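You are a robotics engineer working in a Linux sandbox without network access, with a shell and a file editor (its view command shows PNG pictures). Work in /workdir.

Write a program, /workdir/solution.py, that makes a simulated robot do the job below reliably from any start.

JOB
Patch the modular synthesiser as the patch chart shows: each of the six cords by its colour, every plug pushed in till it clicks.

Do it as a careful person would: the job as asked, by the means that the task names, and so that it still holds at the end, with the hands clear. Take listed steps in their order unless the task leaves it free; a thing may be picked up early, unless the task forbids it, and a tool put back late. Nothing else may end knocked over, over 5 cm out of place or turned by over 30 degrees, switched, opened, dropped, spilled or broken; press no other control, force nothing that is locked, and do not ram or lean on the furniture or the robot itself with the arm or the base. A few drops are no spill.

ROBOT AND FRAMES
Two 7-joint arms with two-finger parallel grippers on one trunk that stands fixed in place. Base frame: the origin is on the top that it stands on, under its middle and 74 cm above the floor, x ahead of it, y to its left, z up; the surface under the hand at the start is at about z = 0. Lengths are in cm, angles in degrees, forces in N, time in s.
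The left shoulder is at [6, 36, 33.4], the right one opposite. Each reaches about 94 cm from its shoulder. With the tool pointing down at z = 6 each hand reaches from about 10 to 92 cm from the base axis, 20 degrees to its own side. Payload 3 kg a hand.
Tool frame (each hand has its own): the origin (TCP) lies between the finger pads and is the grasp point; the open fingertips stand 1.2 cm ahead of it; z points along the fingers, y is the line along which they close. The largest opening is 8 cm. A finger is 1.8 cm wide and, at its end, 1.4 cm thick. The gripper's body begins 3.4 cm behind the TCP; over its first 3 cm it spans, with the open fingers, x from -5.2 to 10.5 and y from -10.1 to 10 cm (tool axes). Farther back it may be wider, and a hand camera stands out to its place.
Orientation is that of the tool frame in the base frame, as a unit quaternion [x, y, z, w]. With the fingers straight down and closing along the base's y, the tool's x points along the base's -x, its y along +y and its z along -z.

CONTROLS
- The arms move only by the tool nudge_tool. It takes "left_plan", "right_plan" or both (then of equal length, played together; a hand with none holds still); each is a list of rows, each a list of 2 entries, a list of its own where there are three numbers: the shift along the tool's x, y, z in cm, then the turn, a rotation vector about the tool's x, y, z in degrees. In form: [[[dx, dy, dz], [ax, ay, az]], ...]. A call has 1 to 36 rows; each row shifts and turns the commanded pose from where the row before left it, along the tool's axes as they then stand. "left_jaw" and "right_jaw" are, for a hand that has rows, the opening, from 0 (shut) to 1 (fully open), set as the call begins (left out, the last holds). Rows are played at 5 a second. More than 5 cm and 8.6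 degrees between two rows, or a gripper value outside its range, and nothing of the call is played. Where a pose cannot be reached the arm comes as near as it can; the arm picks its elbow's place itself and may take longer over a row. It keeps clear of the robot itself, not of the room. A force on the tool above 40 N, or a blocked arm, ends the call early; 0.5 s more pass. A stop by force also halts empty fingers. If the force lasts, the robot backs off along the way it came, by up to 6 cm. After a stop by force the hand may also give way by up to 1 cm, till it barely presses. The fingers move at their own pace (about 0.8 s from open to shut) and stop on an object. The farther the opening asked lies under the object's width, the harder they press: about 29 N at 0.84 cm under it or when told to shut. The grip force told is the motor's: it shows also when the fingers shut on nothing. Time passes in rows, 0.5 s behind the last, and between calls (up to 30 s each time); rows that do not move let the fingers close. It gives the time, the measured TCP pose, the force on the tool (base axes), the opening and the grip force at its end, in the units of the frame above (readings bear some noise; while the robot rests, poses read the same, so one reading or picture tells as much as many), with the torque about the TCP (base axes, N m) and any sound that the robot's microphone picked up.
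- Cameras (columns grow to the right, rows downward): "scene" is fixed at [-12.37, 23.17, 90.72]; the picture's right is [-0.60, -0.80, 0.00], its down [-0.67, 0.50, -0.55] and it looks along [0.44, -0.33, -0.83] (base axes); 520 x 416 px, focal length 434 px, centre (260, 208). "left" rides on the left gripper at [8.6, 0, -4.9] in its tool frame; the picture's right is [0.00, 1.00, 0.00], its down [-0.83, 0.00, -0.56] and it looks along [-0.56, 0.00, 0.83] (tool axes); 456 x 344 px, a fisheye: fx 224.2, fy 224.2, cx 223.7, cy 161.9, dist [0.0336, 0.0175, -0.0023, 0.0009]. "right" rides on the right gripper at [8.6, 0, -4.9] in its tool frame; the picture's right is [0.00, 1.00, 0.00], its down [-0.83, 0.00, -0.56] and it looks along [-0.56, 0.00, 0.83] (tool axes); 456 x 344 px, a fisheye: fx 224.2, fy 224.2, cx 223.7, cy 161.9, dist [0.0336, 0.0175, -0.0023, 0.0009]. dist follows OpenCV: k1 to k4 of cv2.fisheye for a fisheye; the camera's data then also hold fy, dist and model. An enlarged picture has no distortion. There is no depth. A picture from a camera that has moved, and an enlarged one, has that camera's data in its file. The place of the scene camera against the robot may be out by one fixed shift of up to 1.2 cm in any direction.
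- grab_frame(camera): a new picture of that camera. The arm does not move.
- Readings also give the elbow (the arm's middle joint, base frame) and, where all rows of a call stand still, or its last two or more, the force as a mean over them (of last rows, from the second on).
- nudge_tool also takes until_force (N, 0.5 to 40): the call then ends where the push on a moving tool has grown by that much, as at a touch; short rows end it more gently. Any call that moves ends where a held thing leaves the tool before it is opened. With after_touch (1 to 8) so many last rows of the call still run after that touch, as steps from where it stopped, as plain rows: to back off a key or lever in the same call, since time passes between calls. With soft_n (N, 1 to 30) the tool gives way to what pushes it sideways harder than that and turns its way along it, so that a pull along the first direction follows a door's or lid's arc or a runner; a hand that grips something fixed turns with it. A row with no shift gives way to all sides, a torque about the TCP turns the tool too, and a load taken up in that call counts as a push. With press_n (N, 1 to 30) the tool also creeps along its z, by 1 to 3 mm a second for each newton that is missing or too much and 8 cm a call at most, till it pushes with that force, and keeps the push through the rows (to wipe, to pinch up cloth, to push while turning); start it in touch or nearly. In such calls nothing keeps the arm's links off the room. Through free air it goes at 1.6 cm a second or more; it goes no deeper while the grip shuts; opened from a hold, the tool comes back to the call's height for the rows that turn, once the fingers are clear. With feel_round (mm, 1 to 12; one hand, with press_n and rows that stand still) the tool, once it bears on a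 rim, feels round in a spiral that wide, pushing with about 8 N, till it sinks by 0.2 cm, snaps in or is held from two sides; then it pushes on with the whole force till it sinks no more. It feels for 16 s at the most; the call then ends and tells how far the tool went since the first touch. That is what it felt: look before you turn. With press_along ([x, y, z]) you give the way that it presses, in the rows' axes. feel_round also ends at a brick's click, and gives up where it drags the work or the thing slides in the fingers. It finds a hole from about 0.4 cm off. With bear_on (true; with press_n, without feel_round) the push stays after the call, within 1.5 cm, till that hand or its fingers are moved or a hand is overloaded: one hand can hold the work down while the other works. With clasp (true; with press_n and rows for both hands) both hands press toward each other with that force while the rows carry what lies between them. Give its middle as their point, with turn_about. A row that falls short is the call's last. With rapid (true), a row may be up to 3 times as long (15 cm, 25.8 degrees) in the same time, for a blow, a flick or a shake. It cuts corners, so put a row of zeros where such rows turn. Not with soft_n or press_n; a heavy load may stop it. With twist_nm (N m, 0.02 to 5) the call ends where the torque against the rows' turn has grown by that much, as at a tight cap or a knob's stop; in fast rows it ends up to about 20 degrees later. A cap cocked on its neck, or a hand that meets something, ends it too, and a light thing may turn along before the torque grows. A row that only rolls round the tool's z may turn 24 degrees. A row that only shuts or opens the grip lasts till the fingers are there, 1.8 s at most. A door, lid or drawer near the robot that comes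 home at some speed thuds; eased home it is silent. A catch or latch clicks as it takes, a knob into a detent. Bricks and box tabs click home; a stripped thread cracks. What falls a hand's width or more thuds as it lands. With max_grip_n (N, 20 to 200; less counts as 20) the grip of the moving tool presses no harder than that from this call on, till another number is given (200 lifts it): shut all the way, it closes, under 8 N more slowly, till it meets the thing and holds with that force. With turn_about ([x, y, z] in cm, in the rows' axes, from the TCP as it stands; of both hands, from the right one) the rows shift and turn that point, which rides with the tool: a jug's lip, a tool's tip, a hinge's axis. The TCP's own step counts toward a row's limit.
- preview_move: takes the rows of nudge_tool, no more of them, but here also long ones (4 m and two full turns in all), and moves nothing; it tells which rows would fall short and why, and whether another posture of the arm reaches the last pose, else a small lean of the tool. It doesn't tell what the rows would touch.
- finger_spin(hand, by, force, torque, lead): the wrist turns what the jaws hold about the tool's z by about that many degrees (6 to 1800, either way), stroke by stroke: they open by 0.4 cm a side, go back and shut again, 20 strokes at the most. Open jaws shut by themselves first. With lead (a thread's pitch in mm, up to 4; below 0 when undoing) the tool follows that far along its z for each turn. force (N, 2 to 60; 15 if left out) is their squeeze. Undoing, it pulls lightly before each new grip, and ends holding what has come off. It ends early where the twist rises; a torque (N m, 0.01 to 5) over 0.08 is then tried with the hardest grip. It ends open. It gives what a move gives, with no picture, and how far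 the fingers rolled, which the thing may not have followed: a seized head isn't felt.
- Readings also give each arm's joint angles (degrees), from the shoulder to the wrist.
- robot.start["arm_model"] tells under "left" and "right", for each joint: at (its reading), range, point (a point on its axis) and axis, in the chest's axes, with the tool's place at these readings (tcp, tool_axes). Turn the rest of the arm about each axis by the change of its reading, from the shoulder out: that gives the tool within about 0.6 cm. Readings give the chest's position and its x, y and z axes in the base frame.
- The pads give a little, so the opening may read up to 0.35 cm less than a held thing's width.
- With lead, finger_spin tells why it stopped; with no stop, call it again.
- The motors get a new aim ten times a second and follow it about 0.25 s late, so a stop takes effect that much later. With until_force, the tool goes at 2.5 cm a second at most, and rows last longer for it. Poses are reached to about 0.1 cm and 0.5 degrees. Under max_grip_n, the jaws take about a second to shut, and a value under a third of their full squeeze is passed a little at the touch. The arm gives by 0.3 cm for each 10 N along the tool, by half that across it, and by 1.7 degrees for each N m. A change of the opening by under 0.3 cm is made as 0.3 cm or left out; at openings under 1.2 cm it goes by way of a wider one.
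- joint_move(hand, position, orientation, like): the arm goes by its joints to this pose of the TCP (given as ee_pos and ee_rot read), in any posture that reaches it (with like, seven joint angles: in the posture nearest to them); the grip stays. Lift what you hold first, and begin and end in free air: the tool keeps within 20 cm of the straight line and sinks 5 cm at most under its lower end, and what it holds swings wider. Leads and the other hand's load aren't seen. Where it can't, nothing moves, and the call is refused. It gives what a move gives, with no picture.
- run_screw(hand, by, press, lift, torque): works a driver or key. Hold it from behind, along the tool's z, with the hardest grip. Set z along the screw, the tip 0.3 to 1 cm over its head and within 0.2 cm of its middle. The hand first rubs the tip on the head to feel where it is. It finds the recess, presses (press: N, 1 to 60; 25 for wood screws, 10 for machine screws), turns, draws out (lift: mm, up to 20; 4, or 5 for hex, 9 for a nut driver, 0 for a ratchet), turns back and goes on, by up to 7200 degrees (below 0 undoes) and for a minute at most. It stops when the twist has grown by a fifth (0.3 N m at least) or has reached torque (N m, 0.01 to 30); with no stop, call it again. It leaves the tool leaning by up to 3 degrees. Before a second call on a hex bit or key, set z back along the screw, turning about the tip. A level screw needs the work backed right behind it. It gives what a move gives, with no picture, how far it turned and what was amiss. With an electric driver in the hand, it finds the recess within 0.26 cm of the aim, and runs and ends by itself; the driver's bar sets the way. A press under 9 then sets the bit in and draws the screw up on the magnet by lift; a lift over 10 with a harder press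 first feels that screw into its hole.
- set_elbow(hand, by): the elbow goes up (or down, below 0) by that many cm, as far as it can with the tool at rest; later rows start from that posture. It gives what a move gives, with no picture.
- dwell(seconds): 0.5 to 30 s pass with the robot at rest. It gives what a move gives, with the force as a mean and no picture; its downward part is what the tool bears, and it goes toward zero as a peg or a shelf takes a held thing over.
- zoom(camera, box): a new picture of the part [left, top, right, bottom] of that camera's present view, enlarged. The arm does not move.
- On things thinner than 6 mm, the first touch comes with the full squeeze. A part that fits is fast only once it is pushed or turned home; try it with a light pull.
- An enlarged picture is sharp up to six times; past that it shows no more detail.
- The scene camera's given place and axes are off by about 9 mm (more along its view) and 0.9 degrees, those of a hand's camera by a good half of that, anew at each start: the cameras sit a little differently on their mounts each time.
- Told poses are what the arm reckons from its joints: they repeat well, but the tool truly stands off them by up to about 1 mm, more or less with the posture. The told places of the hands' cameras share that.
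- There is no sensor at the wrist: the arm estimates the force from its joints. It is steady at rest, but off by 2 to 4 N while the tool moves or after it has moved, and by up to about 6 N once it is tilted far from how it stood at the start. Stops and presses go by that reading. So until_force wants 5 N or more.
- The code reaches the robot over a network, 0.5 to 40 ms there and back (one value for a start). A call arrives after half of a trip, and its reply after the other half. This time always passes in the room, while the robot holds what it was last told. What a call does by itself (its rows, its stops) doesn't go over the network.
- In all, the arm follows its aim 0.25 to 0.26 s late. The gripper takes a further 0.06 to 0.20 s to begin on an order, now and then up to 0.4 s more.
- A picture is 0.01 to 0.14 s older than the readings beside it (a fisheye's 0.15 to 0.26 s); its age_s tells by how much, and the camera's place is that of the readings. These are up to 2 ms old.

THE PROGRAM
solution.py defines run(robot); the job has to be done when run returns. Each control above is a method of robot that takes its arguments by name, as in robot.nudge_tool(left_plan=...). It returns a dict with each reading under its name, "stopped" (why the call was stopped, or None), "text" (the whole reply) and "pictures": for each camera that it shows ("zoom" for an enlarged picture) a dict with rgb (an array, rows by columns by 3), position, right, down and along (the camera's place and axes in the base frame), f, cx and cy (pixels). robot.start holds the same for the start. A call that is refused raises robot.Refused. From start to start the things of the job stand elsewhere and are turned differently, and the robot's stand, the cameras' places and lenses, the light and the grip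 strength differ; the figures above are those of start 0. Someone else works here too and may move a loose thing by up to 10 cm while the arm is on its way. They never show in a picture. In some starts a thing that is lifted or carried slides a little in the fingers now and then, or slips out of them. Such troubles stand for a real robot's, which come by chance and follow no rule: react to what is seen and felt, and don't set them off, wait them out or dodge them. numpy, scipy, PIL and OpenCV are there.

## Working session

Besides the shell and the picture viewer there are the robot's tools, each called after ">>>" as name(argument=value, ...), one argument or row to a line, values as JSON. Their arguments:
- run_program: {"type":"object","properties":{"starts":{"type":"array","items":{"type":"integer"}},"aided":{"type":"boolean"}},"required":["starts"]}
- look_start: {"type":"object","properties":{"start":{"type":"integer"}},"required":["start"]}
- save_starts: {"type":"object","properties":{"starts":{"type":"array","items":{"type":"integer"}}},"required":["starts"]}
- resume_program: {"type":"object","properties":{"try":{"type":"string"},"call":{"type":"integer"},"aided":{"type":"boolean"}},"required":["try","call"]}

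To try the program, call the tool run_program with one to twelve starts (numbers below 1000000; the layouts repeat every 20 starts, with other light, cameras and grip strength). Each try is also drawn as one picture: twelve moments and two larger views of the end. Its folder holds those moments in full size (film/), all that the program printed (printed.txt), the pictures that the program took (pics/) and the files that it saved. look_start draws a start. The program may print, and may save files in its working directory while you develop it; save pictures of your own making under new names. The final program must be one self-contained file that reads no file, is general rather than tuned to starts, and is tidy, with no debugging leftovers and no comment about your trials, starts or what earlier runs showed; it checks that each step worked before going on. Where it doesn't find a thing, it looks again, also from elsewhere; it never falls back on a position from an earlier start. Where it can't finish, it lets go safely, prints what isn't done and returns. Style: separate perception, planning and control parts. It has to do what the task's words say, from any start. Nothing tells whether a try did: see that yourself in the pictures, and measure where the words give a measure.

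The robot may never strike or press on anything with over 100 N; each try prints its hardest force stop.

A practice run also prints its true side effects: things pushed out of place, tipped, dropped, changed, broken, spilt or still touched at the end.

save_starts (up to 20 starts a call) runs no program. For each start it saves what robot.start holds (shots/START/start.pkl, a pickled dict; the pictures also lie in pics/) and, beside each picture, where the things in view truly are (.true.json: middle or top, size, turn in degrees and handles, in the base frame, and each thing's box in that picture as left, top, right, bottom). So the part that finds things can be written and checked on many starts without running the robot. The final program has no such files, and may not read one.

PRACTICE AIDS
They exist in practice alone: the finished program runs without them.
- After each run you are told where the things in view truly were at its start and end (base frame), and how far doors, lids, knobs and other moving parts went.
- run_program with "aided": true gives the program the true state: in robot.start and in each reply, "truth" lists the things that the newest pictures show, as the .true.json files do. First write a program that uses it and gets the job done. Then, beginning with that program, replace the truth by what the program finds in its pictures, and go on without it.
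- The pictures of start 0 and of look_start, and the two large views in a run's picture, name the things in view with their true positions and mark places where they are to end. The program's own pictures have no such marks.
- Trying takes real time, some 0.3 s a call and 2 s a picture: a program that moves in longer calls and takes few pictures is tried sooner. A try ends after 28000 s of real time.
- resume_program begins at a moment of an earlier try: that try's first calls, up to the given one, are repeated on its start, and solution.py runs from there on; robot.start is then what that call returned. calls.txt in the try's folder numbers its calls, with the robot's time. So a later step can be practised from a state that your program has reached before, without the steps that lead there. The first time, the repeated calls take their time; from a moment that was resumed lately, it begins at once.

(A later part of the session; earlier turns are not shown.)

```bash
cd /workdir; cat dev/src/30_plan.py
```

```text
# ======================================================================================
# Planning
# ======================================================================================


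def hand_spheres(opening):
    """Spheres (x, y, z, radius) that cover the gripper, in the tool frame; the camera comes last."""
    fingers = [(0, side * (opening / 2 + out), z, radius) for side in (-1, 1)
               for out, z, radius in ((0.65, 0.25, 0.95), (1.0, -1.2, 1.1), (1.5, -2.6, 1.3))]
    palm = [(0, y, -5.5, 2.4) for y in np.linspace(-8.4, 8.4, 7)] + [(0, y, -8.0, 3.4) for y in (-7, -3.5, 0, 3.5, 7)]
    flange = [(0, 0, z, 5.2) for z in (-13, -18, -23)]
    return np.array(fingers + palm + flange + [(-3.5, 0, -7.3, 2.6), (5.0, 0, -8.0, 1.8), (8.6, 0, -5.2, 2.5)])


HAND_SPHERES = len(hand_spheres(0))
FENCE_AHEAD, FENCE_ASIDE, FENCE_LEAST = 76.0, 64.0, 51.0
AIM_ABOVE = 12.0


class Arm:
    """Kinematics and bulk of one arm."""

    def __init__(self, model, chest, rng):
        self.rest = np.array(model["at"])
        self.low, self.high = np.array(model["range"]).T
        self.points = np.array(model["point"]) + chest
        self.axes = unit(np.array(model["axis"], float))
        self.cross = np.array([np.cross(np.eye(3), axis) for axis in self.axes])
        self.tool = frame(np.array(model["tcp"]) + chest, model["tool_axes"][2], model["tool_axes"][0])
        self.shoulder, upper, elbow, wrist = self.points[1:5]
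        crook = wrist + self.axes[4] * ((elbow - wrist) @ self.axes[4])
        self.bulk = [(2, self.shoulder + t * (upper - self.shoulder), 8.5) for t in (0.1, 0.45, 0.8)]
        self.bulk += [(3, elbow, 9.0), (3, crook, 7.5)]
        self.bulk += [(4, crook + t * (wrist - crook), r) for t, r in ((0.25, 7), (0.5, 7.5), (0.75, 9), (1, 9))]
        self.stock = rng.uniform([-130, -65, -90, 30, -125, -10, -195], [130, 65, 90, 165, 125, 160, 105], (40000, 7))
        self.stock[:, [2, 4]] *= rng.uniform(0.2, 1, (len(self.stock), 1))
        self.index = cKDTree(self.features(self.forward(self.stock)[0]))

    @staticmethod
    def features(poses):
        return np.concatenate([origin(poses) / 18, poses[:, :3, 2], 0.6 * poses[:, :3, 0]], 1)

    def forward(self, joints):
        """Tool poses, and the motion of each link since the model's posture."""
        angles = np.radians(joints - self.rest)[..., None, None]
        steps = np.tile(np.eye(4), (len(joints), 7, 1, 1))
        steps[..., :3, :3] += np.sin(angles) * self.cross + (1 - np.cos(angles)) * (self.cross @ self.cross)
        steps[..., :3, 3] = self.points - (steps[..., :3, :3] @ self.points[..., None])[..., 0]
        for k in range(1, 7):
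            steps[:, k] = steps[:, k - 1] @ steps[:, k]
        return steps[:, 6] @ self.tool, steps

    def seeds(self, poses, count):
        """Stock postures whose tool stands near each pose."""
        return self.stock[self.index.query(self.features(poses), count)[1]]

    def solve(self, poses, joints, rounds):
        """Damped inverse kinematics that shuns the joint limits; also tells which poses are reached."""
        for left in range(rounds, -1, -1):
            tool, links = self.forward(joints)
            twist = np.radians(rotation_vector(poses[:, :3, :3] @ np.swapaxes(tool[:, :3, :3], 1, 2)))
            error = np.concatenate([(origin(poses) - origin(tool)) / 30, twist], 1)
            if not left:
                return joints, length(error) < 0.004
            axes = (links[..., :3, :3] @ self.axes[..., None])[..., 0]
            points = (links[..., :3, :3] @ self.points[..., None])[..., 0] + origin(links)
            across = np.concatenate([np.cross(axes, origin(tool)[:, None] - points) / 30, axes], 2)
            jacobian = np.swapaxes(across, 1, 2)
            wish = np.maximum(self.low + 25 - joints, 0) - np.maximum(joints - self.high + 25, 0)
            wish[:, 2] -= 0.08 * joints[:, 2]
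            wish = np.radians(wish)[..., None] * (left > 3)
            step = wish + across @ np.linalg.solve(jacobian @ across + 1e-3 * np.eye(6), error[..., None] - jacobian @ wish)
            step = np.degrees(step[..., 0])
            step /= np.maximum(1, np.abs(step).max(1, keepdims=True) / 25)
            joints = np.clip(joints + step, self.low, self.high)

    def margin(self, joints):
        return (np.minimum(joints - self.low, self.high - joints) * [1, 1, 1, 1.5, 1, 1, 1]).min(-1)

    def spheres(self, joints, opening):
        """Centres and radii of spheres round the gripper, then round the links from the shoulder out."""
        tool, links = self.forward(joints)
        hand = hand_spheres(opening)
        bulk = np.stack([carry(links[:, link], centre) for link, centre, _ in self.bulk], 1)
        return np.concatenate([carry(tool, hand[:, :3]), bulk], 1), np.r_[hand[:, 3], [r for *_, r in self.bulk]]


class World:
    """What the arms must not touch, as named boxes with rounded edges."""

    def __init__(self, arms):
        self.boxes = {}
        self.put("table", shift(30, 0, -50), (200, 200, 50))
        self.put("post", shift(z=60), (0, 0, 60), 4.5)
        self.put("post clamp", shift(z=6), (2, 0, 3), 5.5)
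        for hand, arm in arms.items():
            x, y, z = arm.shoulder
            self.put(f"{hand} foot", shift(x - 4, y), (4, 0, 6), 9)
            self.put(f"{hand} column", shift(x, y, z / 2), (0, 0, z / 2), 7.5)
        self.put("fence ahead", shift(x=FENCE_AHEAD + 50), (50, 200, 200))

    def put(self, name, pose, half, rounding=0.0):
        self.boxes[name] = (inverse(pose), np.array(half, float), rounding)

    def fence(self, left, right):
        """Keeps the arms between two upright planes."""
        self.put("fence left", shift(y=left + 50), (200, 50, 200))
        self.put("fence right", shift(y=right - 50), (200, 50, 200))

    def drop(self, prefix):
        self.boxes = {name: box for name, box in self.boxes.items() if not name.startswith(prefix)}

    def distance(self, points, without=()):
        """Signed distance from each point to the nearest box whose name starts with none of `without`."""
        flat = np.ascontiguousarray(points.reshape(-1, 3).T)
        nearest = np.full(flat.shape[1], np.inf)
        for name, (back, half, rounding) in self.boxes.items():
            if not name.startswith(tuple(without)):
                over = np.abs(back[:3, :3] @ flat + back[:3, 3:]) - half[:, None]
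                outside = np.sqrt((np.maximum(over, 0) ** 2).sum(0))
                nearest = np.minimum(nearest, outside + np.minimum(over.max(0), 0) - rounding)
        return nearest.reshape(points.shape[:-1])


def sphere_gaps(first, second):
    """Gaps between all pairs of two batches of spheres."""
    (a, a_radii), (b, b_radii) = first, second
    squares = (a ** 2).sum(-1)[:, :, None] + (b ** 2).sum(-1)[:, None] - 2 * a @ np.swapaxes(b, 1, 2)
    return np.sqrt(np.maximum(squares, 0)) - a_radii[:, None] - b_radii


class Chain:
    """Poses that a hand passes on straight lines, the arm's postures there, and how awkward they are."""

    def __init__(self, hand, poses, joints, costs, choice=None):
        self.choice = int(np.argmin(costs)) if choice is None else choice
        self.hand, self.cost = hand, costs[self.choice]
        self.poses, self.joints = np.stack(np.broadcast_arrays(*poses))[:, self.choice], joints[:, self.choice]


class Motion:
    """Finds postures and collision-free ways for one arm at a time."""

    def __init__(self, start):
        self.rng = np.random.default_rng(0)
        chest = np.array(start["chest position"])
        self.arms = {hand: Arm(start["arm_model"][hand], chest, self.rng) for hand in HANDS}
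        self.world = World(self.arms)
        self.parked = {}

    def choose_parking(self):
        """Folds each arm up above its base, turned as far outward as there is room."""
        postures = np.array([[swivel, -45, 0, 115, 0, 105, 0] for swivel in range(-40, 11, 5)], float)
        for hand in HANDS:
            self.parked[hand] = postures[np.argmax(np.minimum(self.clearance(hand, postures, 8), 2))]

    def clearance(self, hand, joints, opening, other=None, without=()):
        """The least gap between an arm and the world, its own upper arm and the other arm."""
        centres, radii = self.arms[hand].spheres(joints, opening)
        upper = np.zeros(len(radii), bool)
        upper[HAND_SPHERES:HAND_SPHERES + 3] = True
        gaps = [self.world.distance(centres[:, ~upper], without) - radii[~upper],
                self.world.distance(centres[:, upper], (hand,)) - radii[upper],
                sphere_gaps((centres[:, :HAND_SPHERES], radii[:HAND_SPHERES]), (centres[:, upper], radii[upper]))]
        if other is not None:
            gaps.append(sphere_gaps((centres, radii), self.arms[OTHER[hand]].spheres(np.atleast_2d(other), 8)))
        return np.min([gap.reshape(len(joints), -1).min(1) for gap in gaps], 0)

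    def stage(self, hand, poses, opening, now=None, other=None, without=(), tries=3):
        """Postures for chains of poses, poses[step][choice], that follow one another on straight lines.

        Returns joints[step][choice] and a cost for each choice, infinite where it can't be done.
        """
        arm, poses = self.arms[hand], np.stack(np.broadcast_arrays(*poses))
        steps, count = poses.shape[:2]
        best, costs = np.zeros((steps, count, 7)), np.full(count, np.inf)
        spheres = hand_spheres(opening)
        free = np.flatnonzero((self.world.distance(carry(poses, spheres[:, :3]), without) > spheres[:, 3]).all((0, 2)))
        if not len(free):
            return best, costs
        joints = arm.seeds(poses[0, free], tries + 1)
        if now is not None:
            joints[:, -1] = now
        choice, joints = np.repeat(free, tries + 1), joints.reshape(-1, 7)
        chain, cost = np.zeros((0, len(choice), 7)), np.zeros(len(choice))
        for step in range(steps):
            before = joints
            joints, reached = arm.solve(poses[step, choice], before, 12 if step else 24)
            margin, gap = arm.margin(joints), self.clearance(hand, joints, opening, other, without)
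            cost += (np.maximum(22 - margin, 0) / 8) ** 2 / steps + (np.abs(joints[:, 2]) / 70) ** 2 / steps
            cost += np.maximum(1.5 - gap, 0) / steps
            if step:
                reached &= np.abs(joints - before)[:, :6].max(1) < 60
            elif now is not None:
                cost += length(joints - now) / 150
            good = reached & (margin > 7) & (gap > 0)
            chain = np.concatenate([chain, joints[None]])[:, good]
            choice, joints, cost = choice[good], joints[good], cost[good]
            if not len(choice):
                return best, costs
        for k in np.argsort(-cost):
            best[:, choice[k]], costs[choice[k]] = chain[:, k], cost[k]
        return best, costs

    def best(self, hand, poses, price, opening, now=None, without=()):
        """The cheapest of several chains, with the other arm parked."""
        joints, costs = self.stage(hand, poses, opening, now, self.parked[OTHER[hand]], without)
        return Chain(hand, poses, joints, costs + price)

    def route(self, hand, start, goal, opening, other, rule=None, without=()):
        """Postures to pass through by joint moves; `rule` tells for tool poses whether the load allows them."""
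        arm = self.arms[hand]
        ends = np.array([start, goal])
        tools = arm.forward(ends)[0]
        room = self.clearance(hand, ends, opening, other, without) - 0.3

        def allowed(joints):
            wanted = np.minimum(2.5, (room + length(joints[:, None] - ends) / 25).min(1))
            good = self.clearance(hand, joints, opening, other, without) > wanted
            return good if rule is None else good & rule(arm.forward(joints)[0])

        def passable(a, b):
            share = np.linspace(0, 1, int(np.abs(b - a).max() / 2.5) + 4)[:, None]
            joints = a + share * (b - a)
            path = origin(arm.forward(joints)[0])
            straight = length(path - path[0] - share * (path[-1] - path[0])).max() < 17
            return straight and path[:, 2].min() > min(path[0, 2], path[-1, 2]) - 3.5 and allowed(joints[1:-1]).all()

        if passable(start, goal):
            return [goal]
        share = self.rng.uniform(0, 1, (500, 1))
        share[:160] = share[:160].round()
        between = start + share * (goal - start)
        places = arm.forward(between)[0]
        places[:, :3, 3] = origin(tools[0]) + share * (origin(tools[1]) - origin(tools[0]))
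        places[:, :3, 3] += (self.rng.normal(0, 10, (500, 3)) + [0, 0, 8]) * self.rng.uniform(0.2, 1.6, (500, 1))
        vias, reached = arm.solve(places, between, 12)
        vias = np.concatenate([vias[reached], between + self.rng.normal(0, 20, between.shape)])
        vias = vias[arm.margin(vias) > 7]
        nodes = np.concatenate([ends, vias[allowed(vias)][:260]]) if len(vias) else ends
        weights = length(nodes[:, None] - nodes) + 40
        checked = set()
        for _ in range(900):
            distances, previous = dijkstra(weights, indices=0, return_predecessors=True)
            if np.isinf(distances[1]):
                break
            path = [1]
            while path[0]:
                path.insert(0, previous[path[0]])
            for a, b in zip(path, path[1:]):
                if (a, b) not in checked and not passable(nodes[a], nodes[b]):
                    weights[a, b] = weights[b, a] = np.inf
                    break
                checked.add((a, b))
            else:
                return list(nodes[path[1:]])
        raise Mishap(f"no free way for the {hand} arm")

    def in_sight(self, eyes, points, joints):
        """Whether nothing known stands between eyes and points; `joints` holds the arms that may."""
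        eyes, points = np.broadcast_arrays(eyes, points)
        span = length(points - eyes)[..., None, None]
        samples = points[..., None, :] + (eyes - points)[..., None, :] * (np.geomspace(2.5 / 60, 0.9, 14)[:, None])
        clear = (self.world.distance(samples, ("table", "unseen", "fence")) > 0).all(-1)
        way = (points - eyes)[..., None, :] / span
        for hand, posture in joints.items():
            centres, radii = self.arms[hand].spheres(posture[None], 8)
            offset = centres[0] - eyes[..., None, :]
            along = (offset * way).sum(-1)
            hit = (along > 0) & (along < span[..., 0]) & (length(offset) > radii)
            clear &= ~(hit & ((offset ** 2).sum(-1) - along ** 2 < radii ** 2)).any(-1)
        return clear

    def viewpoint(self, hand, mount, target, distance, direction, spread, now, other):
        """A posture from which the hand's camera sees a target from about that distance and direction."""
        direction = unit(np.asarray(direction, float))
        offsets = unit(direction + self.rng.normal(0, np.radians(spread) / 1.5, (90, 3)))
        eyes = target + offsets * distance
        poses = [frame(eyes, -offsets, self.rng.normal(size=eyes.shape)) @ turn("x", -AIM_ABOVE) @ inverse(mount)]
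        joints, costs = self.stage(hand, poses, 8, now, other, tries=2)
        costs += 2 * (np.degrees(length(offsets - direction)) / spread) ** 2
        costs[~self.in_sight(eyes, target, {OTHER[hand]: other})] = np.inf
        costs[self.clearance(hand, joints[0], 8, other) < 2.5] = np.inf
        return Chain(hand, poses, joints, costs)


# Where the tools stand in the frame of the plug that they hold.
GIVE = frame((0.8, 0, 0.1), (-1, 0, 0), (0, 0, 1))
TAKE = shift(z=-2.2)
TAIL = np.array([0, 0, -BARREL_LENGTH - SLEEVE_LENGTH])
PICK_OPENING, TAKE_OPENING, LOOSE_OPENING = 2.5, 4.5, 1.9
FINGERTIP, FINGER_HALF_WIDTH = 1.2, 0.9
HOVER, AIM_HEIGHT, OVER_PLUGS, FULL_DROP, HANGING = 7.0, 2.4, 16.0, 35.0, 43.0

# `thing` is a lying plug or piece of cord, `hold` the tool's pose in its frame, and `drop`, for a piece of cord,
# how far the longer end will hang.
Grasp = namedtuple("Grasp", "thing hold drop")
Transfer = namedtuple("Transfer", "cost grasp pick offer take jack insertion landing")
Scene = namedtuple("Scene", "jacks anchor seated litter postures")


def lifted(pose, height):
    """The same pose at another height."""
    return shift(z=height - pose[..., 2, 3]) @ pose


def between(first, second, share):
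    """A pose on the straight way from one pose to another."""
    change = inverse(first) @ second
    return first @ at(origin(change) * share) @ spin(rotation_vector(change) * share)


def squared(values, scale):
    return (np.maximum(values, 0) / scale) ** 2


def leaning_holds(depth, middle):
    """Holds on a lying thing, from both ends and at several leans, with the fingertips a depth under its axis."""
    way, lean = grid((0, 180), (0, -12, 18, 32))
    corner = shift(FINGER_HALF_WIDTH * np.sign(lean), 0, -FINGERTIP)
    return shift(-depth, 0, middle) @ turn("x", way) @ turn("y", lean - 90) @ corner, lean


class Planner:
    """Works out how a plug gets from the table through both hands into its jack."""

    def __init__(self, motion, panel):
        self.motion, self.world, self.panel = motion, motion.world, panel

    def mouth(self, jack):
        return carry(self.panel, JACKS[jack])

    def anchor(self, jack):
        """Where the cord leaves a plug that sits in the jack."""
        return self.mouth(jack) - TAIL

    def pick(self, hand, grasp, scene):
        """Down to a grasp and up again: till the cord hangs free, or a little towards its anchor."""
        tool = grasp.thing @ grasp.hold
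        if scene.anchor is None:
            x, y, z = grid((0, 10, 20, -8), (0, -12, 12, -24, 24), (HANGING, HANGING - 12))
            tops, price = shift(x, y) @ lifted(tool, z), np.hypot(x, y) / 20 + (HANGING - z) / 6
        else:
            price, z = grid((0.15, 0.35, 0.6), (21, 17))
            tops = at((scene.anchor - origin(tool)) * [1, 1, 0] * price[:, None]) @ lifted(tool, z)
        hover = tool @ shift(z=-HOVER)
        poses = [hover, tool, hover] + [between(hover, tops, share) for share in (1 / 3, 2 / 3, 1)]
        return self.motion.best(hand, poses, price, PICK_OPENING, scene.postures[hand], ("table",))

    def insertion(self, hand, jack, cord_way, seated):
        """Down into a jack, with the side where the cord leaves the fingers turned about the given way."""
        tools = self.panel @ at(JACKS[jack]) @ turn("z", np.arange(0, 360, 10)) @ DOWNWARD @ TAKE
        price = squared(np.degrees(np.arccos(np.clip(-tools[:, :3, 0] @ cord_way, -1, 1))) - 25, 40)
        for other in seated:
            x, y, _ = carry(inverse(tools), self.mouth(other)).T
            price += 1.5 * ((x > 0) & (x < 6) & (abs(y) < 1.6)) + squared(4.2 - np.hypot(2 * x, y), 0.8)
        poses = [lifted(tools, OVER_PLUGS), shift(z=AIM_HEIGHT) @ tools, tools]
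        return self.motion.best(hand, poses, price, LOOSE_OPENING, None, ("synth",))

    def pickers(self, jacks, seated):
        """The hands whose partner can put a plug into one of the jacks."""
        return [OTHER[hand] for hand in HANDS
                if any(self.insertion(hand, jack, self.panel[:3, 0], seated).cost < 6 for jack in jacks)]

    def handover(self, pick, insertion, anchor, landing):
        """The giver's chain (lay the cord, offer, draw back) and the taker's (wait, line up, take, roll both ways)."""
        motion, giver, taker, count = self.motion, pick.hand, insertion.hand, 300
        if landing is None:
            places = anchor + motion.rng.uniform([-11, -12, 12], [7, 12, 17], (count, 3))
            price = squared(length(places - anchor) - 16, 3)
        else:
            places = carry(landing, motion.rng.uniform([20, -6, -22], [26, 6, -13], (count, 3)))
            price = squared(length(places - origin(landing)) - 27, 3)
        outward = np.sign(motion.arms[giver].shoulder[1]) * 90
        azimuth, tilt, roll = motion.rng.uniform([outward - 90, 52, -25], [outward + 90, 88, 25], (count, 3)).T
        level = at(places) @ turn("z", azimuth) @ turn("y", 180 - tilt) @ turn("z", 180)
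        give, take = level @ turn("z", roll) @ GIVE, level @ TAKE
        offers = [give, give @ shift(3, 0, -8)]
        takes = [take @ shift(3, 0, -6), take @ shift(z=-3), take, take @ turn("z", -40), take @ turn("z", 40)]
        if landing is not None:
            over = at(origin(landing) - carry(level, (0, 0, -7))) @ give
            offers[:0] = lifted(over, HANGING), lifted(over, FULL_DROP + 1), between(lifted(over, FULL_DROP + 1), give, 0.5)
        offer_joints, costs = motion.stage(giver, offers, 3, pick.joints[-1], tries=2)
        costs += price + squared(abs(roll), 30)
        kept = np.argsort(costs)[:100]
        offers, takes = [poses[kept] for poses in offers], [poses[kept] for poses in takes]
        take_joints, take_costs = motion.stage(taker, takes, TAKE_OPENING, insertion.joints[0], tries=2)
        offer_joints, costs = offer_joints[:, kept], costs[kept] + take_costs
        for offer, take in ((-2, 0), (-2, 2), (-1, 3), (-1, 4)):
            gaps = sphere_gaps(motion.arms[giver].spheres(offer_joints[offer], 3),
                               motion.arms[taker].spheres(take_joints[take], 3))
            gaps[:, :HAND_SPHERES, :HAND_SPHERES] = np.inf
            costs += np.where(gaps.min((1, 2)) < 1.5, np.inf, squared(5 - gaps.min((1, 2)), 3))
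        for hand, chain in ((giver, offer_joints), (taker, take_joints)):
            for joints in chain:
                costs[motion.clearance(hand, joints, 3, motion.parked[OTHER[hand]]) < 1] = np.inf
        return Chain(giver, offers, offer_joints, costs), Chain(taker, takes, take_joints, costs)

    def resting(self, plugs, pickers, litter, scatter):
        """For places where a plug might lie, give or take a scatter, how hard it would be to pick up."""
        room = self.world.distance(carry(plugs, [(0, 0, -4), (0, 0, 0), (0, 0, 4)]), ("table",)).min(1)
        costs, free = np.where(room > 3, squared(5 + scatter - room, 3), np.inf), room > 3
        if len(litter):
            costs += squared(3 + scatter - cKDTree(litter).query(origin(plugs))[0], 4)
        for side, back in ((0, 0), (1, 1), (-1, 1)):
            tools = plugs[free] @ shift(0, side * scatter, -back * scatter / 2) @ turn("x", -7 * side * scatter) @ GIVE
            picks = [self.motion.stage(hand, [tools, lifted(tools, 10)], PICK_OPENING, None,
                                       self.motion.parked[OTHER[hand]], ("table",), 1)[1] for hand in pickers]
            costs[free] += np.min(picks + [np.full(len(tools), 8.0)], 0) / 2
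        return costs

    def landings(self, scene):
        """Triples of cost, first jack and a place where the cord's other plug may wait; the best first."""
        options = []
        for first, second in (scene.jacks, scene.jacks[::-1]):
            angle, reach = grid(np.arange(0, 360, 10), (21.0, 25.0, 28.0))
            plugs = at(self.mouth(first) * [1, 1, 0]) @ turn("z", angle) @ shift(reach, 0, BARREL_RADIUS) @ LYING
            costs = self.resting(plugs, self.pickers([second], scene.seated), scene.litter, 3) + squared(reach - 25, 4)
            options += [(cost, first, plug) for cost, plug in zip(costs, plugs) if cost < 12]
        return sorted(options, key=lambda option: option[0])

    def transfer(self, plugs, scene):
        """The best way to get one of the lying plugs into one of the open jacks; None if there is none."""
        plans, landings = [], None
        grasps = [Grasp(plug, GIVE, None) for plug in plugs]
        for giver in self.pickers(scene.jacks, scene.seated) if plugs else ():
            pick, grasp = min(((self.pick(giver, grasp, scene), grasp) for grasp in grasps), key=lambda pair: pair[0].cost)
            log('   plan', giver, 'pick', round(pick.cost, 1))  #DBG
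            if pick.cost > 7:
                continue
            if landings is None:
                landings = self.landings(scene) if scene.anchor is None else [(0, scene.jacks[0], None)] * 3
            tried = 0
            for cost, jack, landing in landings:
                if tried == 8 or any(plan.cost < cost + pick.cost + 4 for plan in plans):
                    break
                cord_way = self.panel[:3, 0] if landing is None else landing[:3, 2]
                insertion = self.insertion(OTHER[giver], jack, cord_way, scene.seated)
                if np.isfinite(insertion.cost):
                    offer, take = self.handover(pick, insertion, scene.anchor, landing)
                    log('     try', jack, 'landing', round(cost, 1), '' if landing is None else origin(landing)[:2], 'insertion', round(insertion.cost, 1), 'handover', round(offer.cost, 1), origin(take.poses[2]), take.poses[2][:3, 2])  #DBG
                    tried, cost = tried + 1, cost + pick.cost + insertion.cost + offer.cost
                    plans.append(Transfer(cost, grasp, pick, offer, take, jack, insertion, landing))
        return min((plan for plan in plans if np.isfinite(plan.cost)), key=lambda plan: plan.cost, default=None)

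    def staging(self, grasp, pick, pickers, scene):
        """A chain that lays a picked cord out so that one of the pickers can take its plug."""
        rng, count = self.motion.rng, 700
        if scene.anchor is None:
            x, y, way = rng.uniform([8, -70, 0], [52, 70, 360], (count, 3)).T
            plugs = shift(x, y, BARREL_RADIUS) @ turn("z", way) @ LYING
            cord = self.world.distance(carry(plugs, np.linspace((0, 0, -4), (0, 0, -24), 6)), ("table",)).min(1)
            plugs, price = plugs[cord > 1], squared(6 - cord[cord > 1], 4)
        else:
            angle, reach, way = rng.uniform([0, 16, -50], [360, 28, 50], (count // 2, 3)).T
            plugs = at(scene.anchor * [1, 1, 0]) @ turn("z", angle) @ shift(reach, 0, BARREL_RADIUS) @ turn("z", way) @ LYING
            price = squared(abs(way), 50)
        price = price + self.resting(plugs, pickers, scene.litter, 3 if grasp.drop else 1)
        plugs, price = plugs[np.argsort(price)[:60]], np.sort(price)[:60]
        if grasp.drop:
            plugs, price = np.repeat(plugs, 4, 0), np.repeat(price, 4)
            hold = turn("x", rng.uniform(0, 360, len(plugs))) @ shift(x=1.5) @ GIVE
            drop, over, down = grasp.drop, plugs @ hold, plugs @ shift(z=-0.8 * grasp.drop) @ hold
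        else:
            drop, over, down = FULL_DROP, plugs @ shift(z=-22) @ grasp.hold, plugs @ grasp.hold
        low = shift(z=4) @ down
        poses = [lifted(down, OVER_PLUGS)]
        if scene.anchor is None:
            poses = [lifted(over, HANGING), lifted(over, drop + 1), between(lifted(over, drop + 1), low, 0.5)]
        return self.motion.best(pick.hand, poses + [low, down], price, PICK_OPENING, pick.joints[-1], ("table",))

    def restaging(self, plugs, cord, scene):
        """A grasp on a plug or the cord, its pick and a better way to lay it out; None if there is none."""
        grasps, price = [], []
        for plug in plugs:
            for hold, lean in zip(*leaning_holds(BARREL_RADIUS - 0.15, -BARREL_LENGTH / 2)):
                grasps.append(Grasp(plug, hold, None))
                price.append(abs(lean) / 25)
        for piece in cord if scene.anchor is None else ():
            near = min([length(origin(piece) - carry(plug, TAIL)) for plug in plugs], default=8)
            for hold, lean in zip(*leaning_holds(CORD_RADIUS, 0)):
                grasps.append(Grasp(piece, hold, max(FULL_DROP - near, 20)))
                price.append(1.5 + near / 10 + squared(abs(lean), 22))
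        if not grasps:
            return None
        tools = np.array([grasp.thing @ grasp.hold for grasp in grasps])
        if len(scene.litter):
            price = price + squared(3 - cKDTree(scene.litter[:, :2]).query(origin(tools)[:, :2])[0], 1)
        costs = np.concatenate([price + self.motion.stage(hand, [tools @ shift(z=-HOVER), tools], PICK_OPENING, None,
                                                          self.motion.parked[OTHER[hand]], ("table",))[1] for hand in HANDS])
        pickers, tried = self.pickers(scene.jacks, scene.seated), dict.fromkeys(HANDS, 0)
        for k in np.argsort(costs)[:min(30, np.isfinite(costs).sum())]:
            hand, grasp = HANDS[k // len(grasps)], grasps[k % len(grasps)]
            pick = self.pick(hand, grasp, scene)
            if pick.cost < 12 and tried[hand] < 3:
                tried[hand] += 1
                staging = self.staging(grasp, pick, pickers, scene)
                log('   restage', hand, 'drop', grasp.drop, origin(grasp.thing)[:2], pick.poses[1][:3, 2], 'costs', round(costs[k], 1), round(pick.cost, 1), round(staging.cost, 1), origin(staging.poses[0])[:2], origin(staging.poses[-1])[:2], pickers)  #DBG
                if staging.cost < 12:
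                    return grasp, pick, staging
        return None
```

```bash
cd /workdir; cat dev/src/40_ctrl.py; cat dev/src/50_task.py
```

```text
# ======================================================================================
# Control
# ======================================================================================

STILL = [[0, 0, 0], [0, 0, 0]]


class Rig:
    """The robot's arms, grippers and cameras, with its newest readings."""

    def __init__(self, robot):
        self.robot, self.state = robot, robot.start
        self.lenses, self.mounts = {}, {}
        for hand in HANDS:
            self.lenses[hand] = robot.start["pictures"].get(hand) or robot.grab_frame(camera=hand)["pictures"][hand]
            self.mounts[hand] = inverse(self.pose(hand)) @ told_pose(self.lenses[hand])
        self.corrections = {hand: np.eye(4) for hand in HANDS}
        self.casts = {camera: np.zeros(2) for camera in HANDS + ("scene",)}
        self.settled = False
        self.shots = 0  #DBG

    def pose(self, hand):
        pose = at(self.state[f"{hand}_ee_pos"])
        pose[:3, :3] = Rotation.from_quat(self.state[f"{hand}_ee_rot"]).as_matrix()
        return pose

    def joints(self, hand):
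        return np.array(self.state[f"{hand}_joint angles"])

    def width(self, hand):
        return self.state[f"{hand}_width"]

    def force(self, hand):
        return np.array(self.state[f"{hand}_force"])

    def heard_click(self):
        return any(sound in self.state["text"].partition("heard:")[2] for sound in ("snap", "click"))

    def mount(self, hand):
        return self.mounts[hand] @ self.corrections[hand]

    def call(self, control, **arguments):
        try:
            self.state = getattr(self.robot, control)(**arguments)
        except self.robot.Refused as refusal:
            raise Mishap(f"{control} was refused: {refusal}") from None
        self.settled = control == "dwell"
        extra = [l for l in self.state['text'].split('\n') if not l.startswith(('left_', 'right_', 'chest', 'time_s', 'left joints', 'right joints', 'left ', 'right '))]  #DBG
        for h in HANDS:  #DBG
            if h + '_plan' in arguments or arguments.get('hand') == h: log(f"   t={self.state['time_s']} {control} {h} p {origin(self.pose(h))} F {self.force(h)} w {self.width(h)} q {self.joints(h).round().astype(int)}", self.state['stopped'] or '', extra or '')  #DBG
        return self.state

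    def play(self, hand, rows, opening=None, **options):
        """Plays rows; returns why they stopped early, if they did."""
        if opening is not None:
            options[f"{hand}_jaw"] = float(np.clip(opening / 8, 0, 1))
        for first in range(0, len(rows), 36):
            if self.call("nudge_tool", **{f"{hand}_plan": rows[first:first + 36]}, **options)["stopped"]:
                break
        return self.state["stopped"]

    def rows(self, hand, targets, step=3.0):
        """Rows that lead from where the tool stands through the targets on straight lines."""
        rows, here = [], self.pose(hand)
        for target in targets:
            change = inverse(here) @ target
            way, twist = origin(change), rotation_vector(change)
            count = int(max(1, np.ceil(length(way) / step), np.ceil(length(twist) / 7.5)))
            for k in range(count):
                rows.append([carry(spin(-twist * k / count), way / count).tolist(), (twist / count).tolist()])
            here = target
        return rows

    def move(self, hand, *targets, step=3.0, opening=None, **options):
        """A straight move through free air that has to arrive."""
        stopped = self.play(hand, self.rows(hand, targets, step), opening, **options)
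        miss = inverse(self.pose(hand)) @ targets[-1]
        if stopped or length(origin(miss)) > 0.6 or length(rotation_vector(miss)) > 3:
            raise Mishap(f"the {hand} hand fell short: {stopped}")

    def swing(self, hand, pose, joints):
        """A move by the joints to a pose, in about the given posture."""
        quaternion = Rotation.from_matrix(pose[:3, :3]).as_quat()
        self.call("joint_move", hand=hand, position=origin(pose).tolist(), orientation=quaternion.tolist(),
                  like=joints.tolist())
        if np.abs(self.joints(hand) - joints).max() > 8: log('   POSTURE wanted', joints.round().astype(int))  #DBG
        if self.state["stopped"] or length(origin(self.pose(hand)) - origin(pose)) > 1.5:
            raise Mishap(f"the {hand} arm was stopped: {self.state['stopped']}")

    def grip(self, hand, opening):
        """Sets the jaws and returns the opening they come to."""
        self.play(hand, [STILL] * 3, opening)
        return self.width(hand)

    def settle(self):
        if not self.settled:
            self.call("dwell", seconds=0.5)

    def look(self, camera, target=None, radius=None, tag=''):
        """A picture, for a hand's camera enlarged round a target if one is given."""
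        self.settle()
        if target is None:
            reply = self.robot.grab_frame(camera=camera)
            picture = reply["pictures"][camera]
        else:
            lens = View(self.lenses[camera]).placed(self.pose(camera) @ self.mount(camera))
            size = np.array(lens.rgb.shape[1::-1])
            half = np.clip(lens.focal[0] * np.arctan2(radius, length(target - lens.eye)), 30, size[1] / 2)
            middle = np.clip(lens.project(target), half, size - half)
            reply = self.robot.zoom(camera=camera, box=[int(round(v)) for v in np.r_[middle - half, middle + half]])
            picture = reply["pictures"]["zoom"]
        view = View(picture, cast=self.casts[camera])
        if camera in HANDS:
            view = view.placed(view.pose @ self.corrections[camera])
        self.shots += 1  #DBG
        name = f'v{self.shots:03d}_{tag}_{camera}'  #DBG
        log('   shot', name)  #DBG
        pickle.dump(dict(picture=dict(picture), pose=view.pose, tools={h: self.pose(h) for h in HANDS}, joints={h: self.joints(h) for h in HANDS}, widths={h: self.width(h) for h in HANDS}, truth=reply.get('truth'), target=target, mounts=self.mounts, cast=view.cast, note=getattr(self, 'note', None)), open(name + '.pkl', 'wb'))  #DBG
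        self.truth = reply.get('truth')  #DBG
        return view


def in_tool(view, tool):
    """A view with its camera given in a tool's frame."""
    return view.placed(inverse(tool) @ view.pose)


class Job:
    """Leads the robot through the job and keeps what is known of it."""

    def __init__(self, robot):
        self.rig, self.motion = Rig(robot), Motion(robot.start)
        self.world, self.planner = self.motion.world, None
        self.panels, self.patch = {}, {}
        self.seated, self.lying, self.cords, self.hints = {}, {}, {}, {}

    # ---------------------------------------------------------------------------- getting about

    def travel(self, hand, joints, pose=None, rule=None, without=()):
        """Takes an arm to a posture by a free way."""
        rig, arm = self.rig, self.motion.arms[hand]
        way = self.motion.route(hand, rig.joints(hand), joints, rig.width(hand), rig.joints(OTHER[hand]), rule, without)
        poses = arm.forward(np.array(way))[0]
        if pose is not None:
            poses[-1] = pose
        for pose, joints in zip(poses, way):
            rig.swing(hand, pose, joints)

    def enter(self, chain, rule=None):
        self.travel(chain.hand, chain.joints[0], chain.poses[0], rule)

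    def park(self, hand):
        if np.abs(self.rig.joints(hand) - self.motion.parked[hand]).max() > 15:
            self.travel(hand, self.motion.parked[hand])

    def viewpoint(self, hand, target, distance, direction=UP, spread=15):
        rig = self.rig
        return self.motion.viewpoint(hand, rig.mount(hand), np.asarray(target, float), distance, direction, spread,
                                     rig.joints(hand), rig.joints(OTHER[hand]))

    def watch(self, target, distance, direction=UP, spread=15):
        """Brings whichever camera can do it best to look at a target, and returns its hand."""
        for _ in range(2):
            chain = min((self.viewpoint(hand, target, distance, direction, spread) for hand in HANDS),
                        key=lambda chain: chain.cost)
            if chain.cost < 6:
                break
            for hand in HANDS:
                self.park(hand)
        if np.isinf(chain.cost):
            raise Mishap("no camera can get there")
        self.enter(chain)
        return chain.hand

    # ---------------------------------------------------------------------------- the survey

    def survey(self):
        """Finds the synthesiser, the chart and the cords, and calibrates both cameras on the jacks."""
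        rig, world = self.rig, self.world
        for hand in HANDS:
            rig.move(hand, lifted(rig.pose(hand), max(HANGING, rig.pose(hand)[2, 3])), step=4.5, opening=8)
        extents = [self.motion.arms[hand].spheres(rig.joints(hand)[None], 8) for hand in HANDS]
        left, right = (max(FENCE_LEAST, (abs(centres[0, :, 1]) + radii).max() + 1) for centres, radii in extents)
        world.fence(left, -right)
        world.put("unseen things", shift(40), (25, 90, 14))
        world.put("unseen chart", shift(68), (22, 90, 31))
        panel, chart = self.find_furniture()
        middle = origin(panel)[1]
        world.drop("unseen")
        world.fence(max(FENCE_LEAST, middle + FENCE_ASIDE), min(-FENCE_LEAST, middle - FENCE_ASIDE))
        world.put("synth case", panel @ shift(z=-PANEL_HEIGHT / 2), CASE_HALF + (PANEL_HEIGHT / 2 + 0.3,))
        world.put("synth knobs", panel @ shift(KNOB_ROW), (1.3, MODULE_MIDDLES[0] + 1.3, 1.9))
        self.put_chart(chart)
        for side in (1, -1):
            world.put(f"unseen corner {side}", panel @ shift(44, side * 61), (25, 25, 7))
        self.motion.choose_parking()
        self.planner = Planner(self.motion, panel)
        for colour in CORD_COLOURS:
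            self.forget(colour)
        for hand, side in zip(HANDS, (1, -1)):
            for x in (-16, 6):
                self.spot(hand, carry(panel, (x, side * 30, -PANEL_HEIGHT)), 17)
        for hand in HANDS:
            self.park(OTHER[hand])
            self.calibrate(hand)
        self.planner.panel = self.panels["left"]
        self.read(chart)

    def find_furniture(self):
        rig, views, panel, chart = self.rig, [], None, None
        for x, y in ((28, 30), (34, 14), (24, 40)):
            for hand, side in zip(HANDS, (1, -1)):
                chain = self.viewpoint(hand, (x, side * y, 0), 52)
                if np.isfinite(chain.cost):
                    self.enter(chain)
            for hand in HANDS:
                views.append(rig.look(hand, tag='survey'))
                rig.casts[hand] = colour_cast(views[-1], plane(np.eye(4), np.arange(10, 55), np.arange(-45, 45)))
            panel, chart = find_panel(views), find_chart(views)
            if panel is not None and chart is not None:
                return panel, chart
        raise Mishap("the synthesiser or its chart is not to be seen")

    def put_chart(self, chart):
        self.world.put("chart", chart @ shift(CHART_HEIGHT / 2, 0, -3), (CHART_HEIGHT / 2, CHART_HALF_WIDTH, 3), 1.5)

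    def calibrate(self, hand):
        """Looks at the jacks with the hand rolled and shifted, to learn how its camera really sits."""
        rig, panel = self.rig, self.planner.panel
        for _ in range(3):
            y, yaw, side = self.motion.rng.uniform([-12, -180, -1], [12, 180, 1], (150, 3)).T
            base, aside = (panel @ shift(-2, y + sign * 6.5 * np.sign(side), 11) @ turn("z", yaw) @ DOWNWARD for sign in (1, -1))
            poses = [base @ turn("z", roll) for roll in (-75, 0, 75)] + [aside @ turn("z", 20)]
            chain = self.motion.best(hand, poses, abs(y + 6.5 * np.sign(side)) / 12, 8, rig.joints(hand))
            if np.isinf(chain.cost):
                continue
            self.enter(chain)
            views = []
            for pose in chain.poses:
                if views:
                    rig.move(hand, pose)
                views.append(rig.look(hand, origin(lifted(pose, PANEL_HEIGHT)), 12, tag='cal'))
            found = calibrate(views, panel)
            if found:
                rig.corrections[hand], self.panels[hand] = found
                return
        raise Mishap(f"the {hand} camera could not be calibrated")

    def read(self, chart):
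        """Reads from the chart which jacks each cord joins."""
        for distance, aside in ((42, 0), (36, 0.35), (46, -0.35), (34, 0)):
            target = carry(chart, (17, 0, 0))
            hand = self.watch(target, distance, chart[:3, 2] + 0.3 * UP + aside * chart[:3, 1])
            view = self.rig.look(hand, target, 24, tag='chart')
            found = find_chart([view])
            if found is not None:
                chart = refine_chart(view, found)[0]
                self.patch = read_chart(view, chart) or {}
                if self.patch:
                    log('patch', self.patch)  #DBG
                    return self.put_chart(chart)
        raise Mishap("the chart could not be read")

    # ---------------------------------------------------------------------------- finding plugs

    def table_points(self, middle, radius):
        """A raster of places round a point where a plug could lie."""
        span = np.arange(-radius, radius, 0.2)
        points = plane(shift(middle[0], middle[1], BARREL_RADIUS), span, span).reshape(-1, 3)
        return points[self.world.distance(points, ("table", "fence", "unseen")) > 0.5]

    def forget(self, colour):
        self.lying[colour], self.cords[colour] = [], []

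    def spot(self, hand, middle, radius):
        """Notes the plugs and cords that a hand's camera sees lying round a point."""
        view, points = self.rig.look(hand, middle, radius, tag='spot'), self.table_points(middle, 1.2 * radius)

        def merged(found, known, apart):
            found = [pose for pose in found if self.motion.in_sight(view.eye, origin(pose), {})]
            return found + [pose for pose in known if all(length(origin(pose) - origin(new)) > apart for new in found)]

        for colour in self.lying:
            image = tint(view, colour)
            self.lying[colour] = merged(find_plugs(view, image, points), self.lying[colour], 2.5)[:2]
            self.cords[colour] = merged(find_cord(view, image, points - (BARREL_RADIUS - CORD_RADIUS) * UP), self.cords[colour], 1.5)
        log('  known', {c: ([(origin(p)[:2].round(1).tolist(), round(float(heading(p[:3, 2])))) for p in self.lying[c]], len(self.cords[c])) for c in self.lying})  #DBG

    def locate(self, colour):
        """Where no plug of a cord is known, searches the table outward from where it was last."""
        zones = list(carry(self.planner.panel, [(x, y, -PANEL_HEIGHT) for x, y in SEARCH_ZONES]))
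        if colour in self.hints:
            zones = sorted(zones + [self.hints[colour]], key=lambda zone: length(zone - self.hints[colour]))
        for zone in zones:
            if self.lying[colour]:
                return
            following = bool(self.cords[colour])
            if following:
                zone = origin(np.array(self.cords[colour])).mean(0)
            try:
                self.spot(self.watch(zone, 40), zone, 17)
            except Mishap as mishap:
                print(f"Can't look at part of the table: {mishap}.")
            if following:
                return

    def litter(self, colour):
        """Points that the other loose cords cover."""
        points = [origin(piece) for name, pieces in self.cords.items() if name != colour for piece in pieces]
        return np.array(points + [carry(plug, (0, 0, z)) for name, plugs in self.lying.items() if name != colour
                                  for plug in plugs for z in (1, -1, -3)])

    # ---------------------------------------------------------------------------- handling a plug

    def tether(self, hand, anchor, slack=25.0):
        """A rule for a carrying hand: the cord hangs clear, or stays slack towards its anchor."""
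        now = origin(self.rig.pose(hand))
        if anchor is None:
            return lambda tools: tools[:, 2, 3] > min(now[2], HANGING) - 5
        most = max(slack, length(now - anchor) + 1)
        return lambda tools: (length(origin(tools) - anchor) < most) & (tools[:, 2, 3] > OVER_PLUGS - 2)

    def aim_grasp(self, colour, hand, grasp):
        """Looks closely at what is to be picked up, and returns where it really lies."""
        planned = grasp.thing
        middle = carry(planned, (0, 0, 0 if grasp.drop else -BARREL_LENGTH / 2))
        view, points = self.rig.look(hand, middle, 5.5, tag='pick'), self.table_points(middle, 4)
        if grasp.drop:
            pieces = find_cord(view, tint(view, colour), points - (BARREL_RADIUS - CORD_RADIUS) * UP)
            found = [piece @ turn("x", way) for piece in pieces for way in (0, 180)]
        else:
            found = find_plugs(view, tint(view, colour), points)
        found = [pose for pose in found if length(origin(pose) - origin(planned)) < 2.5 and pose[:3, 2] @ planned[:3, 2] > 0.9]
        if not found:
            raise Mishap("it does not lie where it did")
        thing = min(found, key=lambda pose: length(origin(pose) - origin(planned)))
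        if not grasp.drop:
            thing = fit_plug([view], colour, thing, (0.05, 0.5, 0.5, 8, 1.5), reach=0.4)[0]
        log('  pick', colour, hand, grasp.drop, origin(thing), heading(thing[:3, 2]).round(1), 'vs planned', origin(thing) - origin(planned))  #DBG
        return frame(origin(lifted(thing, planned[2, 3])), thing[:3, 2] * [1, 1, 0], UP)

    def pick(self, colour, grasp, chain):
        """Picks up a lying plug or cord."""
        rig, hand = self.rig, chain.hand
        self.forget(colour)
        self.hints[colour] = origin(lifted(grasp.thing, 0))
        self.park(OTHER[hand])
        self.enter(chain)
        tool = self.aim_grasp(colour, hand, grasp) @ grasp.hold
        rig.move(hand, tool @ shift(z=-2.2), opening=PICK_OPENING)
        rig.move(hand, tool, step=0.5, until_force=14)
        width = rig.grip(hand, 0)
        if not (0.12 < width < 0.7 if grasp.drop else abs(width - GRIPPED_BARREL) < 0.14):
            raise Mishap("the fingers closed on something else")
        rig.move(hand, tool @ shift(z=-2), step=1.0)
        rig.move(hand, *chain.poses[2:], step=2.5)

    def lower(self, chain, end):
        """Lets a hanging cord come to rest, then lays it down along a chain."""
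        self.rig.call("dwell", seconds=3)
        self.rig.move(chain.hand, *chain.poses[1:end], step=1.5)

    def restage(self, colour, grasp, pick, staging, anchor):
        """Lays a cord out where its plug can be taken."""
        rig, hand, down = self.rig, pick.hand, staging.poses[-1]
        self.pick(colour, grasp, pick)
        self.enter(staging, self.tether(hand, anchor))
        self.hints[colour] = origin(lifted(staging.poses[0] if grasp.drop else down, 0))
        self.lower(staging, -1)
        rig.play(hand, rig.rows(hand, [shift(z=0.15) @ down], 0.6), until_force=8)
        rig.grip(hand, PICK_OPENING)
        rig.move(hand, staging.poses[-2])

    def check_hold(self, hand):
        if abs(self.rig.width(hand) - GRIPPED_BARREL) > 0.16:
            raise Mishap(f"the {hand} hand has lost the barrel")

    def hand_over(self, colour, plan, anchor):
        """Passes the plug to the other hand; returns its pose in that hand's frame."""
        rig, giver, taker = self.rig, plan.offer.hand, plan.take.hand
        self.enter(plan.offer, self.tether(giver, anchor))
        if plan.landing is not None:
            self.hints[colour] = origin(lifted(plan.landing, 0))
            self.lower(plan.offer, -1)
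        self.check_hold(giver)
        rig.grip(taker, TAKE_OPENING)
        self.enter(plan.take)
        tool = rig.pose(giver)
        middle = carry(tool @ inverse(GIVE), (0, 0, -1))
        rig.note = dict(colour=colour, holder=giver)  #DBG
        views = [in_tool(rig.look(hand, middle, 3, tag='offer'), tool) for hand in (giver, taker)]
        grip, share = fit_plug(views, colour, inverse(GIVE), (0.15, 0.02, 0.25, 0.5, 6), rig.width(giver), [1], 0.4)
        correction = tool @ grip @ inverse(plan.offer.poses[-2] @ inverse(GIVE))
        log('  offered', origin(GIVE @ grip), rotation_vector(GIVE @ grip), share)  #DBG
        slide = origin(GIVE @ grip)[2]
        if share < 0.3 or abs(slide) > 0.5 or length(rotation_vector(GIVE @ grip)) > 12:
            raise Mishap("the plug sits badly in the fingers")
        line_up, take = (correction @ pose @ shift(z=-slide) for pose in plan.take.poses[1:3])
        rig.move(taker, line_up, step=1.5)
        rig.move(taker, take, step=0.7, until_force=10)
        rig.grip(taker, 0)
        self.check_hold(taker)
        rig.grip(giver, 3)
        rig.move(giver, plan.offer.poses[-1], step=1.5)
        self.check_hold(taker)
        grip = inverse(take) @ tool @ grip
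        grip = frame(origin(grip), grip[:3, 2], (1, 0, 0))
        rig.note = dict(colour=colour, holder=taker)  #DBG
        views = []
        for pose in (take @ turn("z", -40), take @ turn("z", 40)):
            rig.move(taker, pose)
            views.append(in_tool(rig.look(giver, carry(pose @ grip, (0, 0, -1)), 3, tag='held'), rig.pose(taker)))
        views.append(in_tool(rig.look(taker, carry(pose @ grip, (0, 0, -1)), 3, tag='held'), rig.pose(taker)))
        grip, share = fit_plug(views, colour, grip, (0.2, 0.03, 0.25, 0.7, 6), rig.width(taker), [0, 1], 0.4)
        log('  held', origin(grip), rotation_vector(grip), share)  #DBG
        if share < 0.3:
            raise Mishap("the plug does not show in the fingers")
        rig.move(taker, take)
        self.park(giver)
        return grip

    def insert(self, colour, hand, jack, grip, planned):
        """Puts the held plug into the jack and pushes it home; `planned` is about the tool's pose then."""
        rig, panel = self.rig, self.panels[hand]
        facing = planned[:3, 0]

        def home(panel):
            return frame(carry(panel, JACKS[jack]), -UP, facing) @ inverse(grip)

        rig.move(hand, shift(z=6) @ home(panel), step=2.5)
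        rig.move(hand, shift(z=AIM_HEIGHT) @ home(panel), step=1.2, until_force=8)
        self.check_hold(hand)
        rig.note = dict(colour=colour, holder=hand, grip=grip, panel=panel, jack=jack, seated=dict(self.seated))  #DBG
        view = rig.look(hand, carry(panel, JACKS[jack]) + 1.5 * UP, 5.5, tag='aim')
        panel, shows = refine_panel(view, panel, jack, self.seated)
        again, share = fit_plug([in_tool(view, rig.pose(hand))], colour, grip, (0.1, 0.03, 0.1, 0.7, 2), rig.width(hand), (), 0.25)
        log('  aim', jack, shows, origin(again) - origin(grip), rotation_vector(again) - rotation_vector(grip), share)  #DBG
        seat = self.find_hole(hand, home(panel))
        clicked = self.push(hand, seat)
        self.release(hand, seat)
        if not clicked:
            clicked = self.push_by_shoulder(hand, frame(carry(panel, JACKS[jack]), -UP, facing))
        log('  RESULT', colour, jack, hand, clicked)  #DBG
        rig.move(hand, lifted(seat, OVER_PLUGS))
        self.seated[jack] = colour
        self.world.put(f"plug {jack}", at(self.planner.mouth(jack) + 1.9 * UP), (0, 0, 1.6), BARREL_RADIUS)

    def find_hole(self, hand, seat):
        """Pecks round the aim until the pin sinks in; returns the seat that goes with that place."""
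        rig = self.rig
        for x, y in PECKS:
            tried = seat @ shift(x, y)
            rig.move(hand, shift(z=PIN_LENGTH + 0.3) @ tried, step=0.5)
            stopped = rig.play(hand, rig.rows(hand, [shift(z=PIN_LENGTH - 0.6) @ tried], 0.07), until_force=7)
            height = rig.pose(hand)[2, 3] - seat[2, 3]
            log('  peck', x, y, round(height, 2), rig.force(hand), stopped)  #DBG
            if height < PIN_LENGTH - 0.3:
                return tried
            rig.move(hand, shift(z=PIN_LENGTH + 0.3) @ tried, step=0.5)
        raise Mishap("the pin does not find the hole")

    def push(self, hand, seat):
        """Pushes along the jack, rocking a little once it gets hard, until the plug clicks."""
        rig = self.rig
        for depth, sway in ((0.3, 0), (0.55, 0.1), (0.8, 0.18)):
            deep = shift(z=-depth) @ seat
            rocking = [deep @ shift(sway * x, sway * y) for x, y in ((1, 0), (-1, 0), (0, 1), (0, -1), (0, 0)) if sway]
            stopped = rig.play(hand, rig.rows(hand, [deep] + rocking, 0.12))
            log('  push', depth, round(rig.pose(hand)[2, 3] - seat[2, 3], 2), rig.force(hand), rig.heard_click())  #DBG
            if rig.heard_click() or stopped:
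                break
        return rig.heard_click()

    def release(self, hand, seat):
        rig = self.rig
        rig.play(hand, rig.rows(hand, [lifted(seat, rig.pose(hand)[2, 3] - 0.1)], 0.3))
        rig.grip(hand, LOOSE_OPENING)

    def push_by_shoulder(self, hand, plug):
        """Takes the sleeve, so that the fingertips bear on the barrel's back and can't slide, and pushes."""
        rig, seat = self.rig, plug @ shift(z=-BARREL_LENGTH - FINGERTIP)
        rig.move(hand, shift(z=0.95) @ seat, step=1.0)
        clicked = rig.grip(hand, 0) < 0.8 and self.push(hand, seat)
        self.release(hand, seat)
        return clicked

    # ---------------------------------------------------------------------------- the job

    def plug_in(self, colour):
        """Gets one more plug of a cord into its jack."""
        rig = self.rig
        jacks = [jack for jack in self.patch[colour] if jack not in self.seated]
        anchor = next((self.planner.anchor(jack) for jack in self.patch[colour] if jack in self.seated), None)
        self.locate(colour)
        scene = Scene(jacks, anchor, self.seated, self.litter(colour), {hand: rig.joints(hand) for hand in HANDS})
        plan = self.planner.transfer(self.lying[colour], scene)
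        if plan is None:
            plan = self.planner.restaging(self.lying[colour], self.cords[colour], scene)
            if plan is None:
                raise Mishap("no hand can take it")
            return self.restage(colour, *plan, anchor)
        log('PLAN', colour, round(plan.cost, 1), plan.pick.hand, plan.jack, rig.state['time_s'], '' if plan.landing is None else (origin(plan.landing), heading(plan.landing[:3, 2]).round()))  #DBG
        self.pick(colour, plan.grasp, plan.pick)
        grip = self.hand_over(colour, plan, anchor)
        taker = plan.take.hand
        self.enter(plan.insertion, self.tether(taker, anchor) if plan.landing is None else self.tether(taker, origin(plan.landing), 34))
        self.insert(colour, taker, plan.jack, grip, plan.insertion.poses[-1])

    def order(self):
        """The cords from the back row to the front, so that no loop falls over an open jack."""
        def key(colour):
            places = np.array([JACKS[jack] for jack in self.patch[colour]])
            return -places[:, 0].sum(), np.ptp(places[:, 1])
        return sorted(self.patch, key=key)


PECKS = ((0, 0), (0.18, 0), (-0.18, 0), (0, 0.18), (0, -0.18), (0.34, 0), (-0.34, 0),
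         (0.2, 0.2), (-0.2, 0.2), (-0.2, -0.2), (0.2, -0.2))
GRIPPED_BARREL = 1.08
SEARCH_ZONES = ((-16, 30), (6, 32), (-16, -30), (6, -32), (-20, 0), (-5, 48), (-5, -48), (14, 0))


def run(robot):
    job = Job(robot)
    t0 = time.time()  #DBG
    try:
        job.survey()
        for colour in job.order()[:3]:
            for _ in range(5):
                if any(jack not in job.seated for jack in job.patch[colour]):
                    job.plug_in(colour)
            del job.lying[colour], job.cords[colour]
            log('real', time.time() - t0)  #DBG
    except Mishap as mishap:
        print(mishap)
        log('MISHAP', mishap)  #DBG
```

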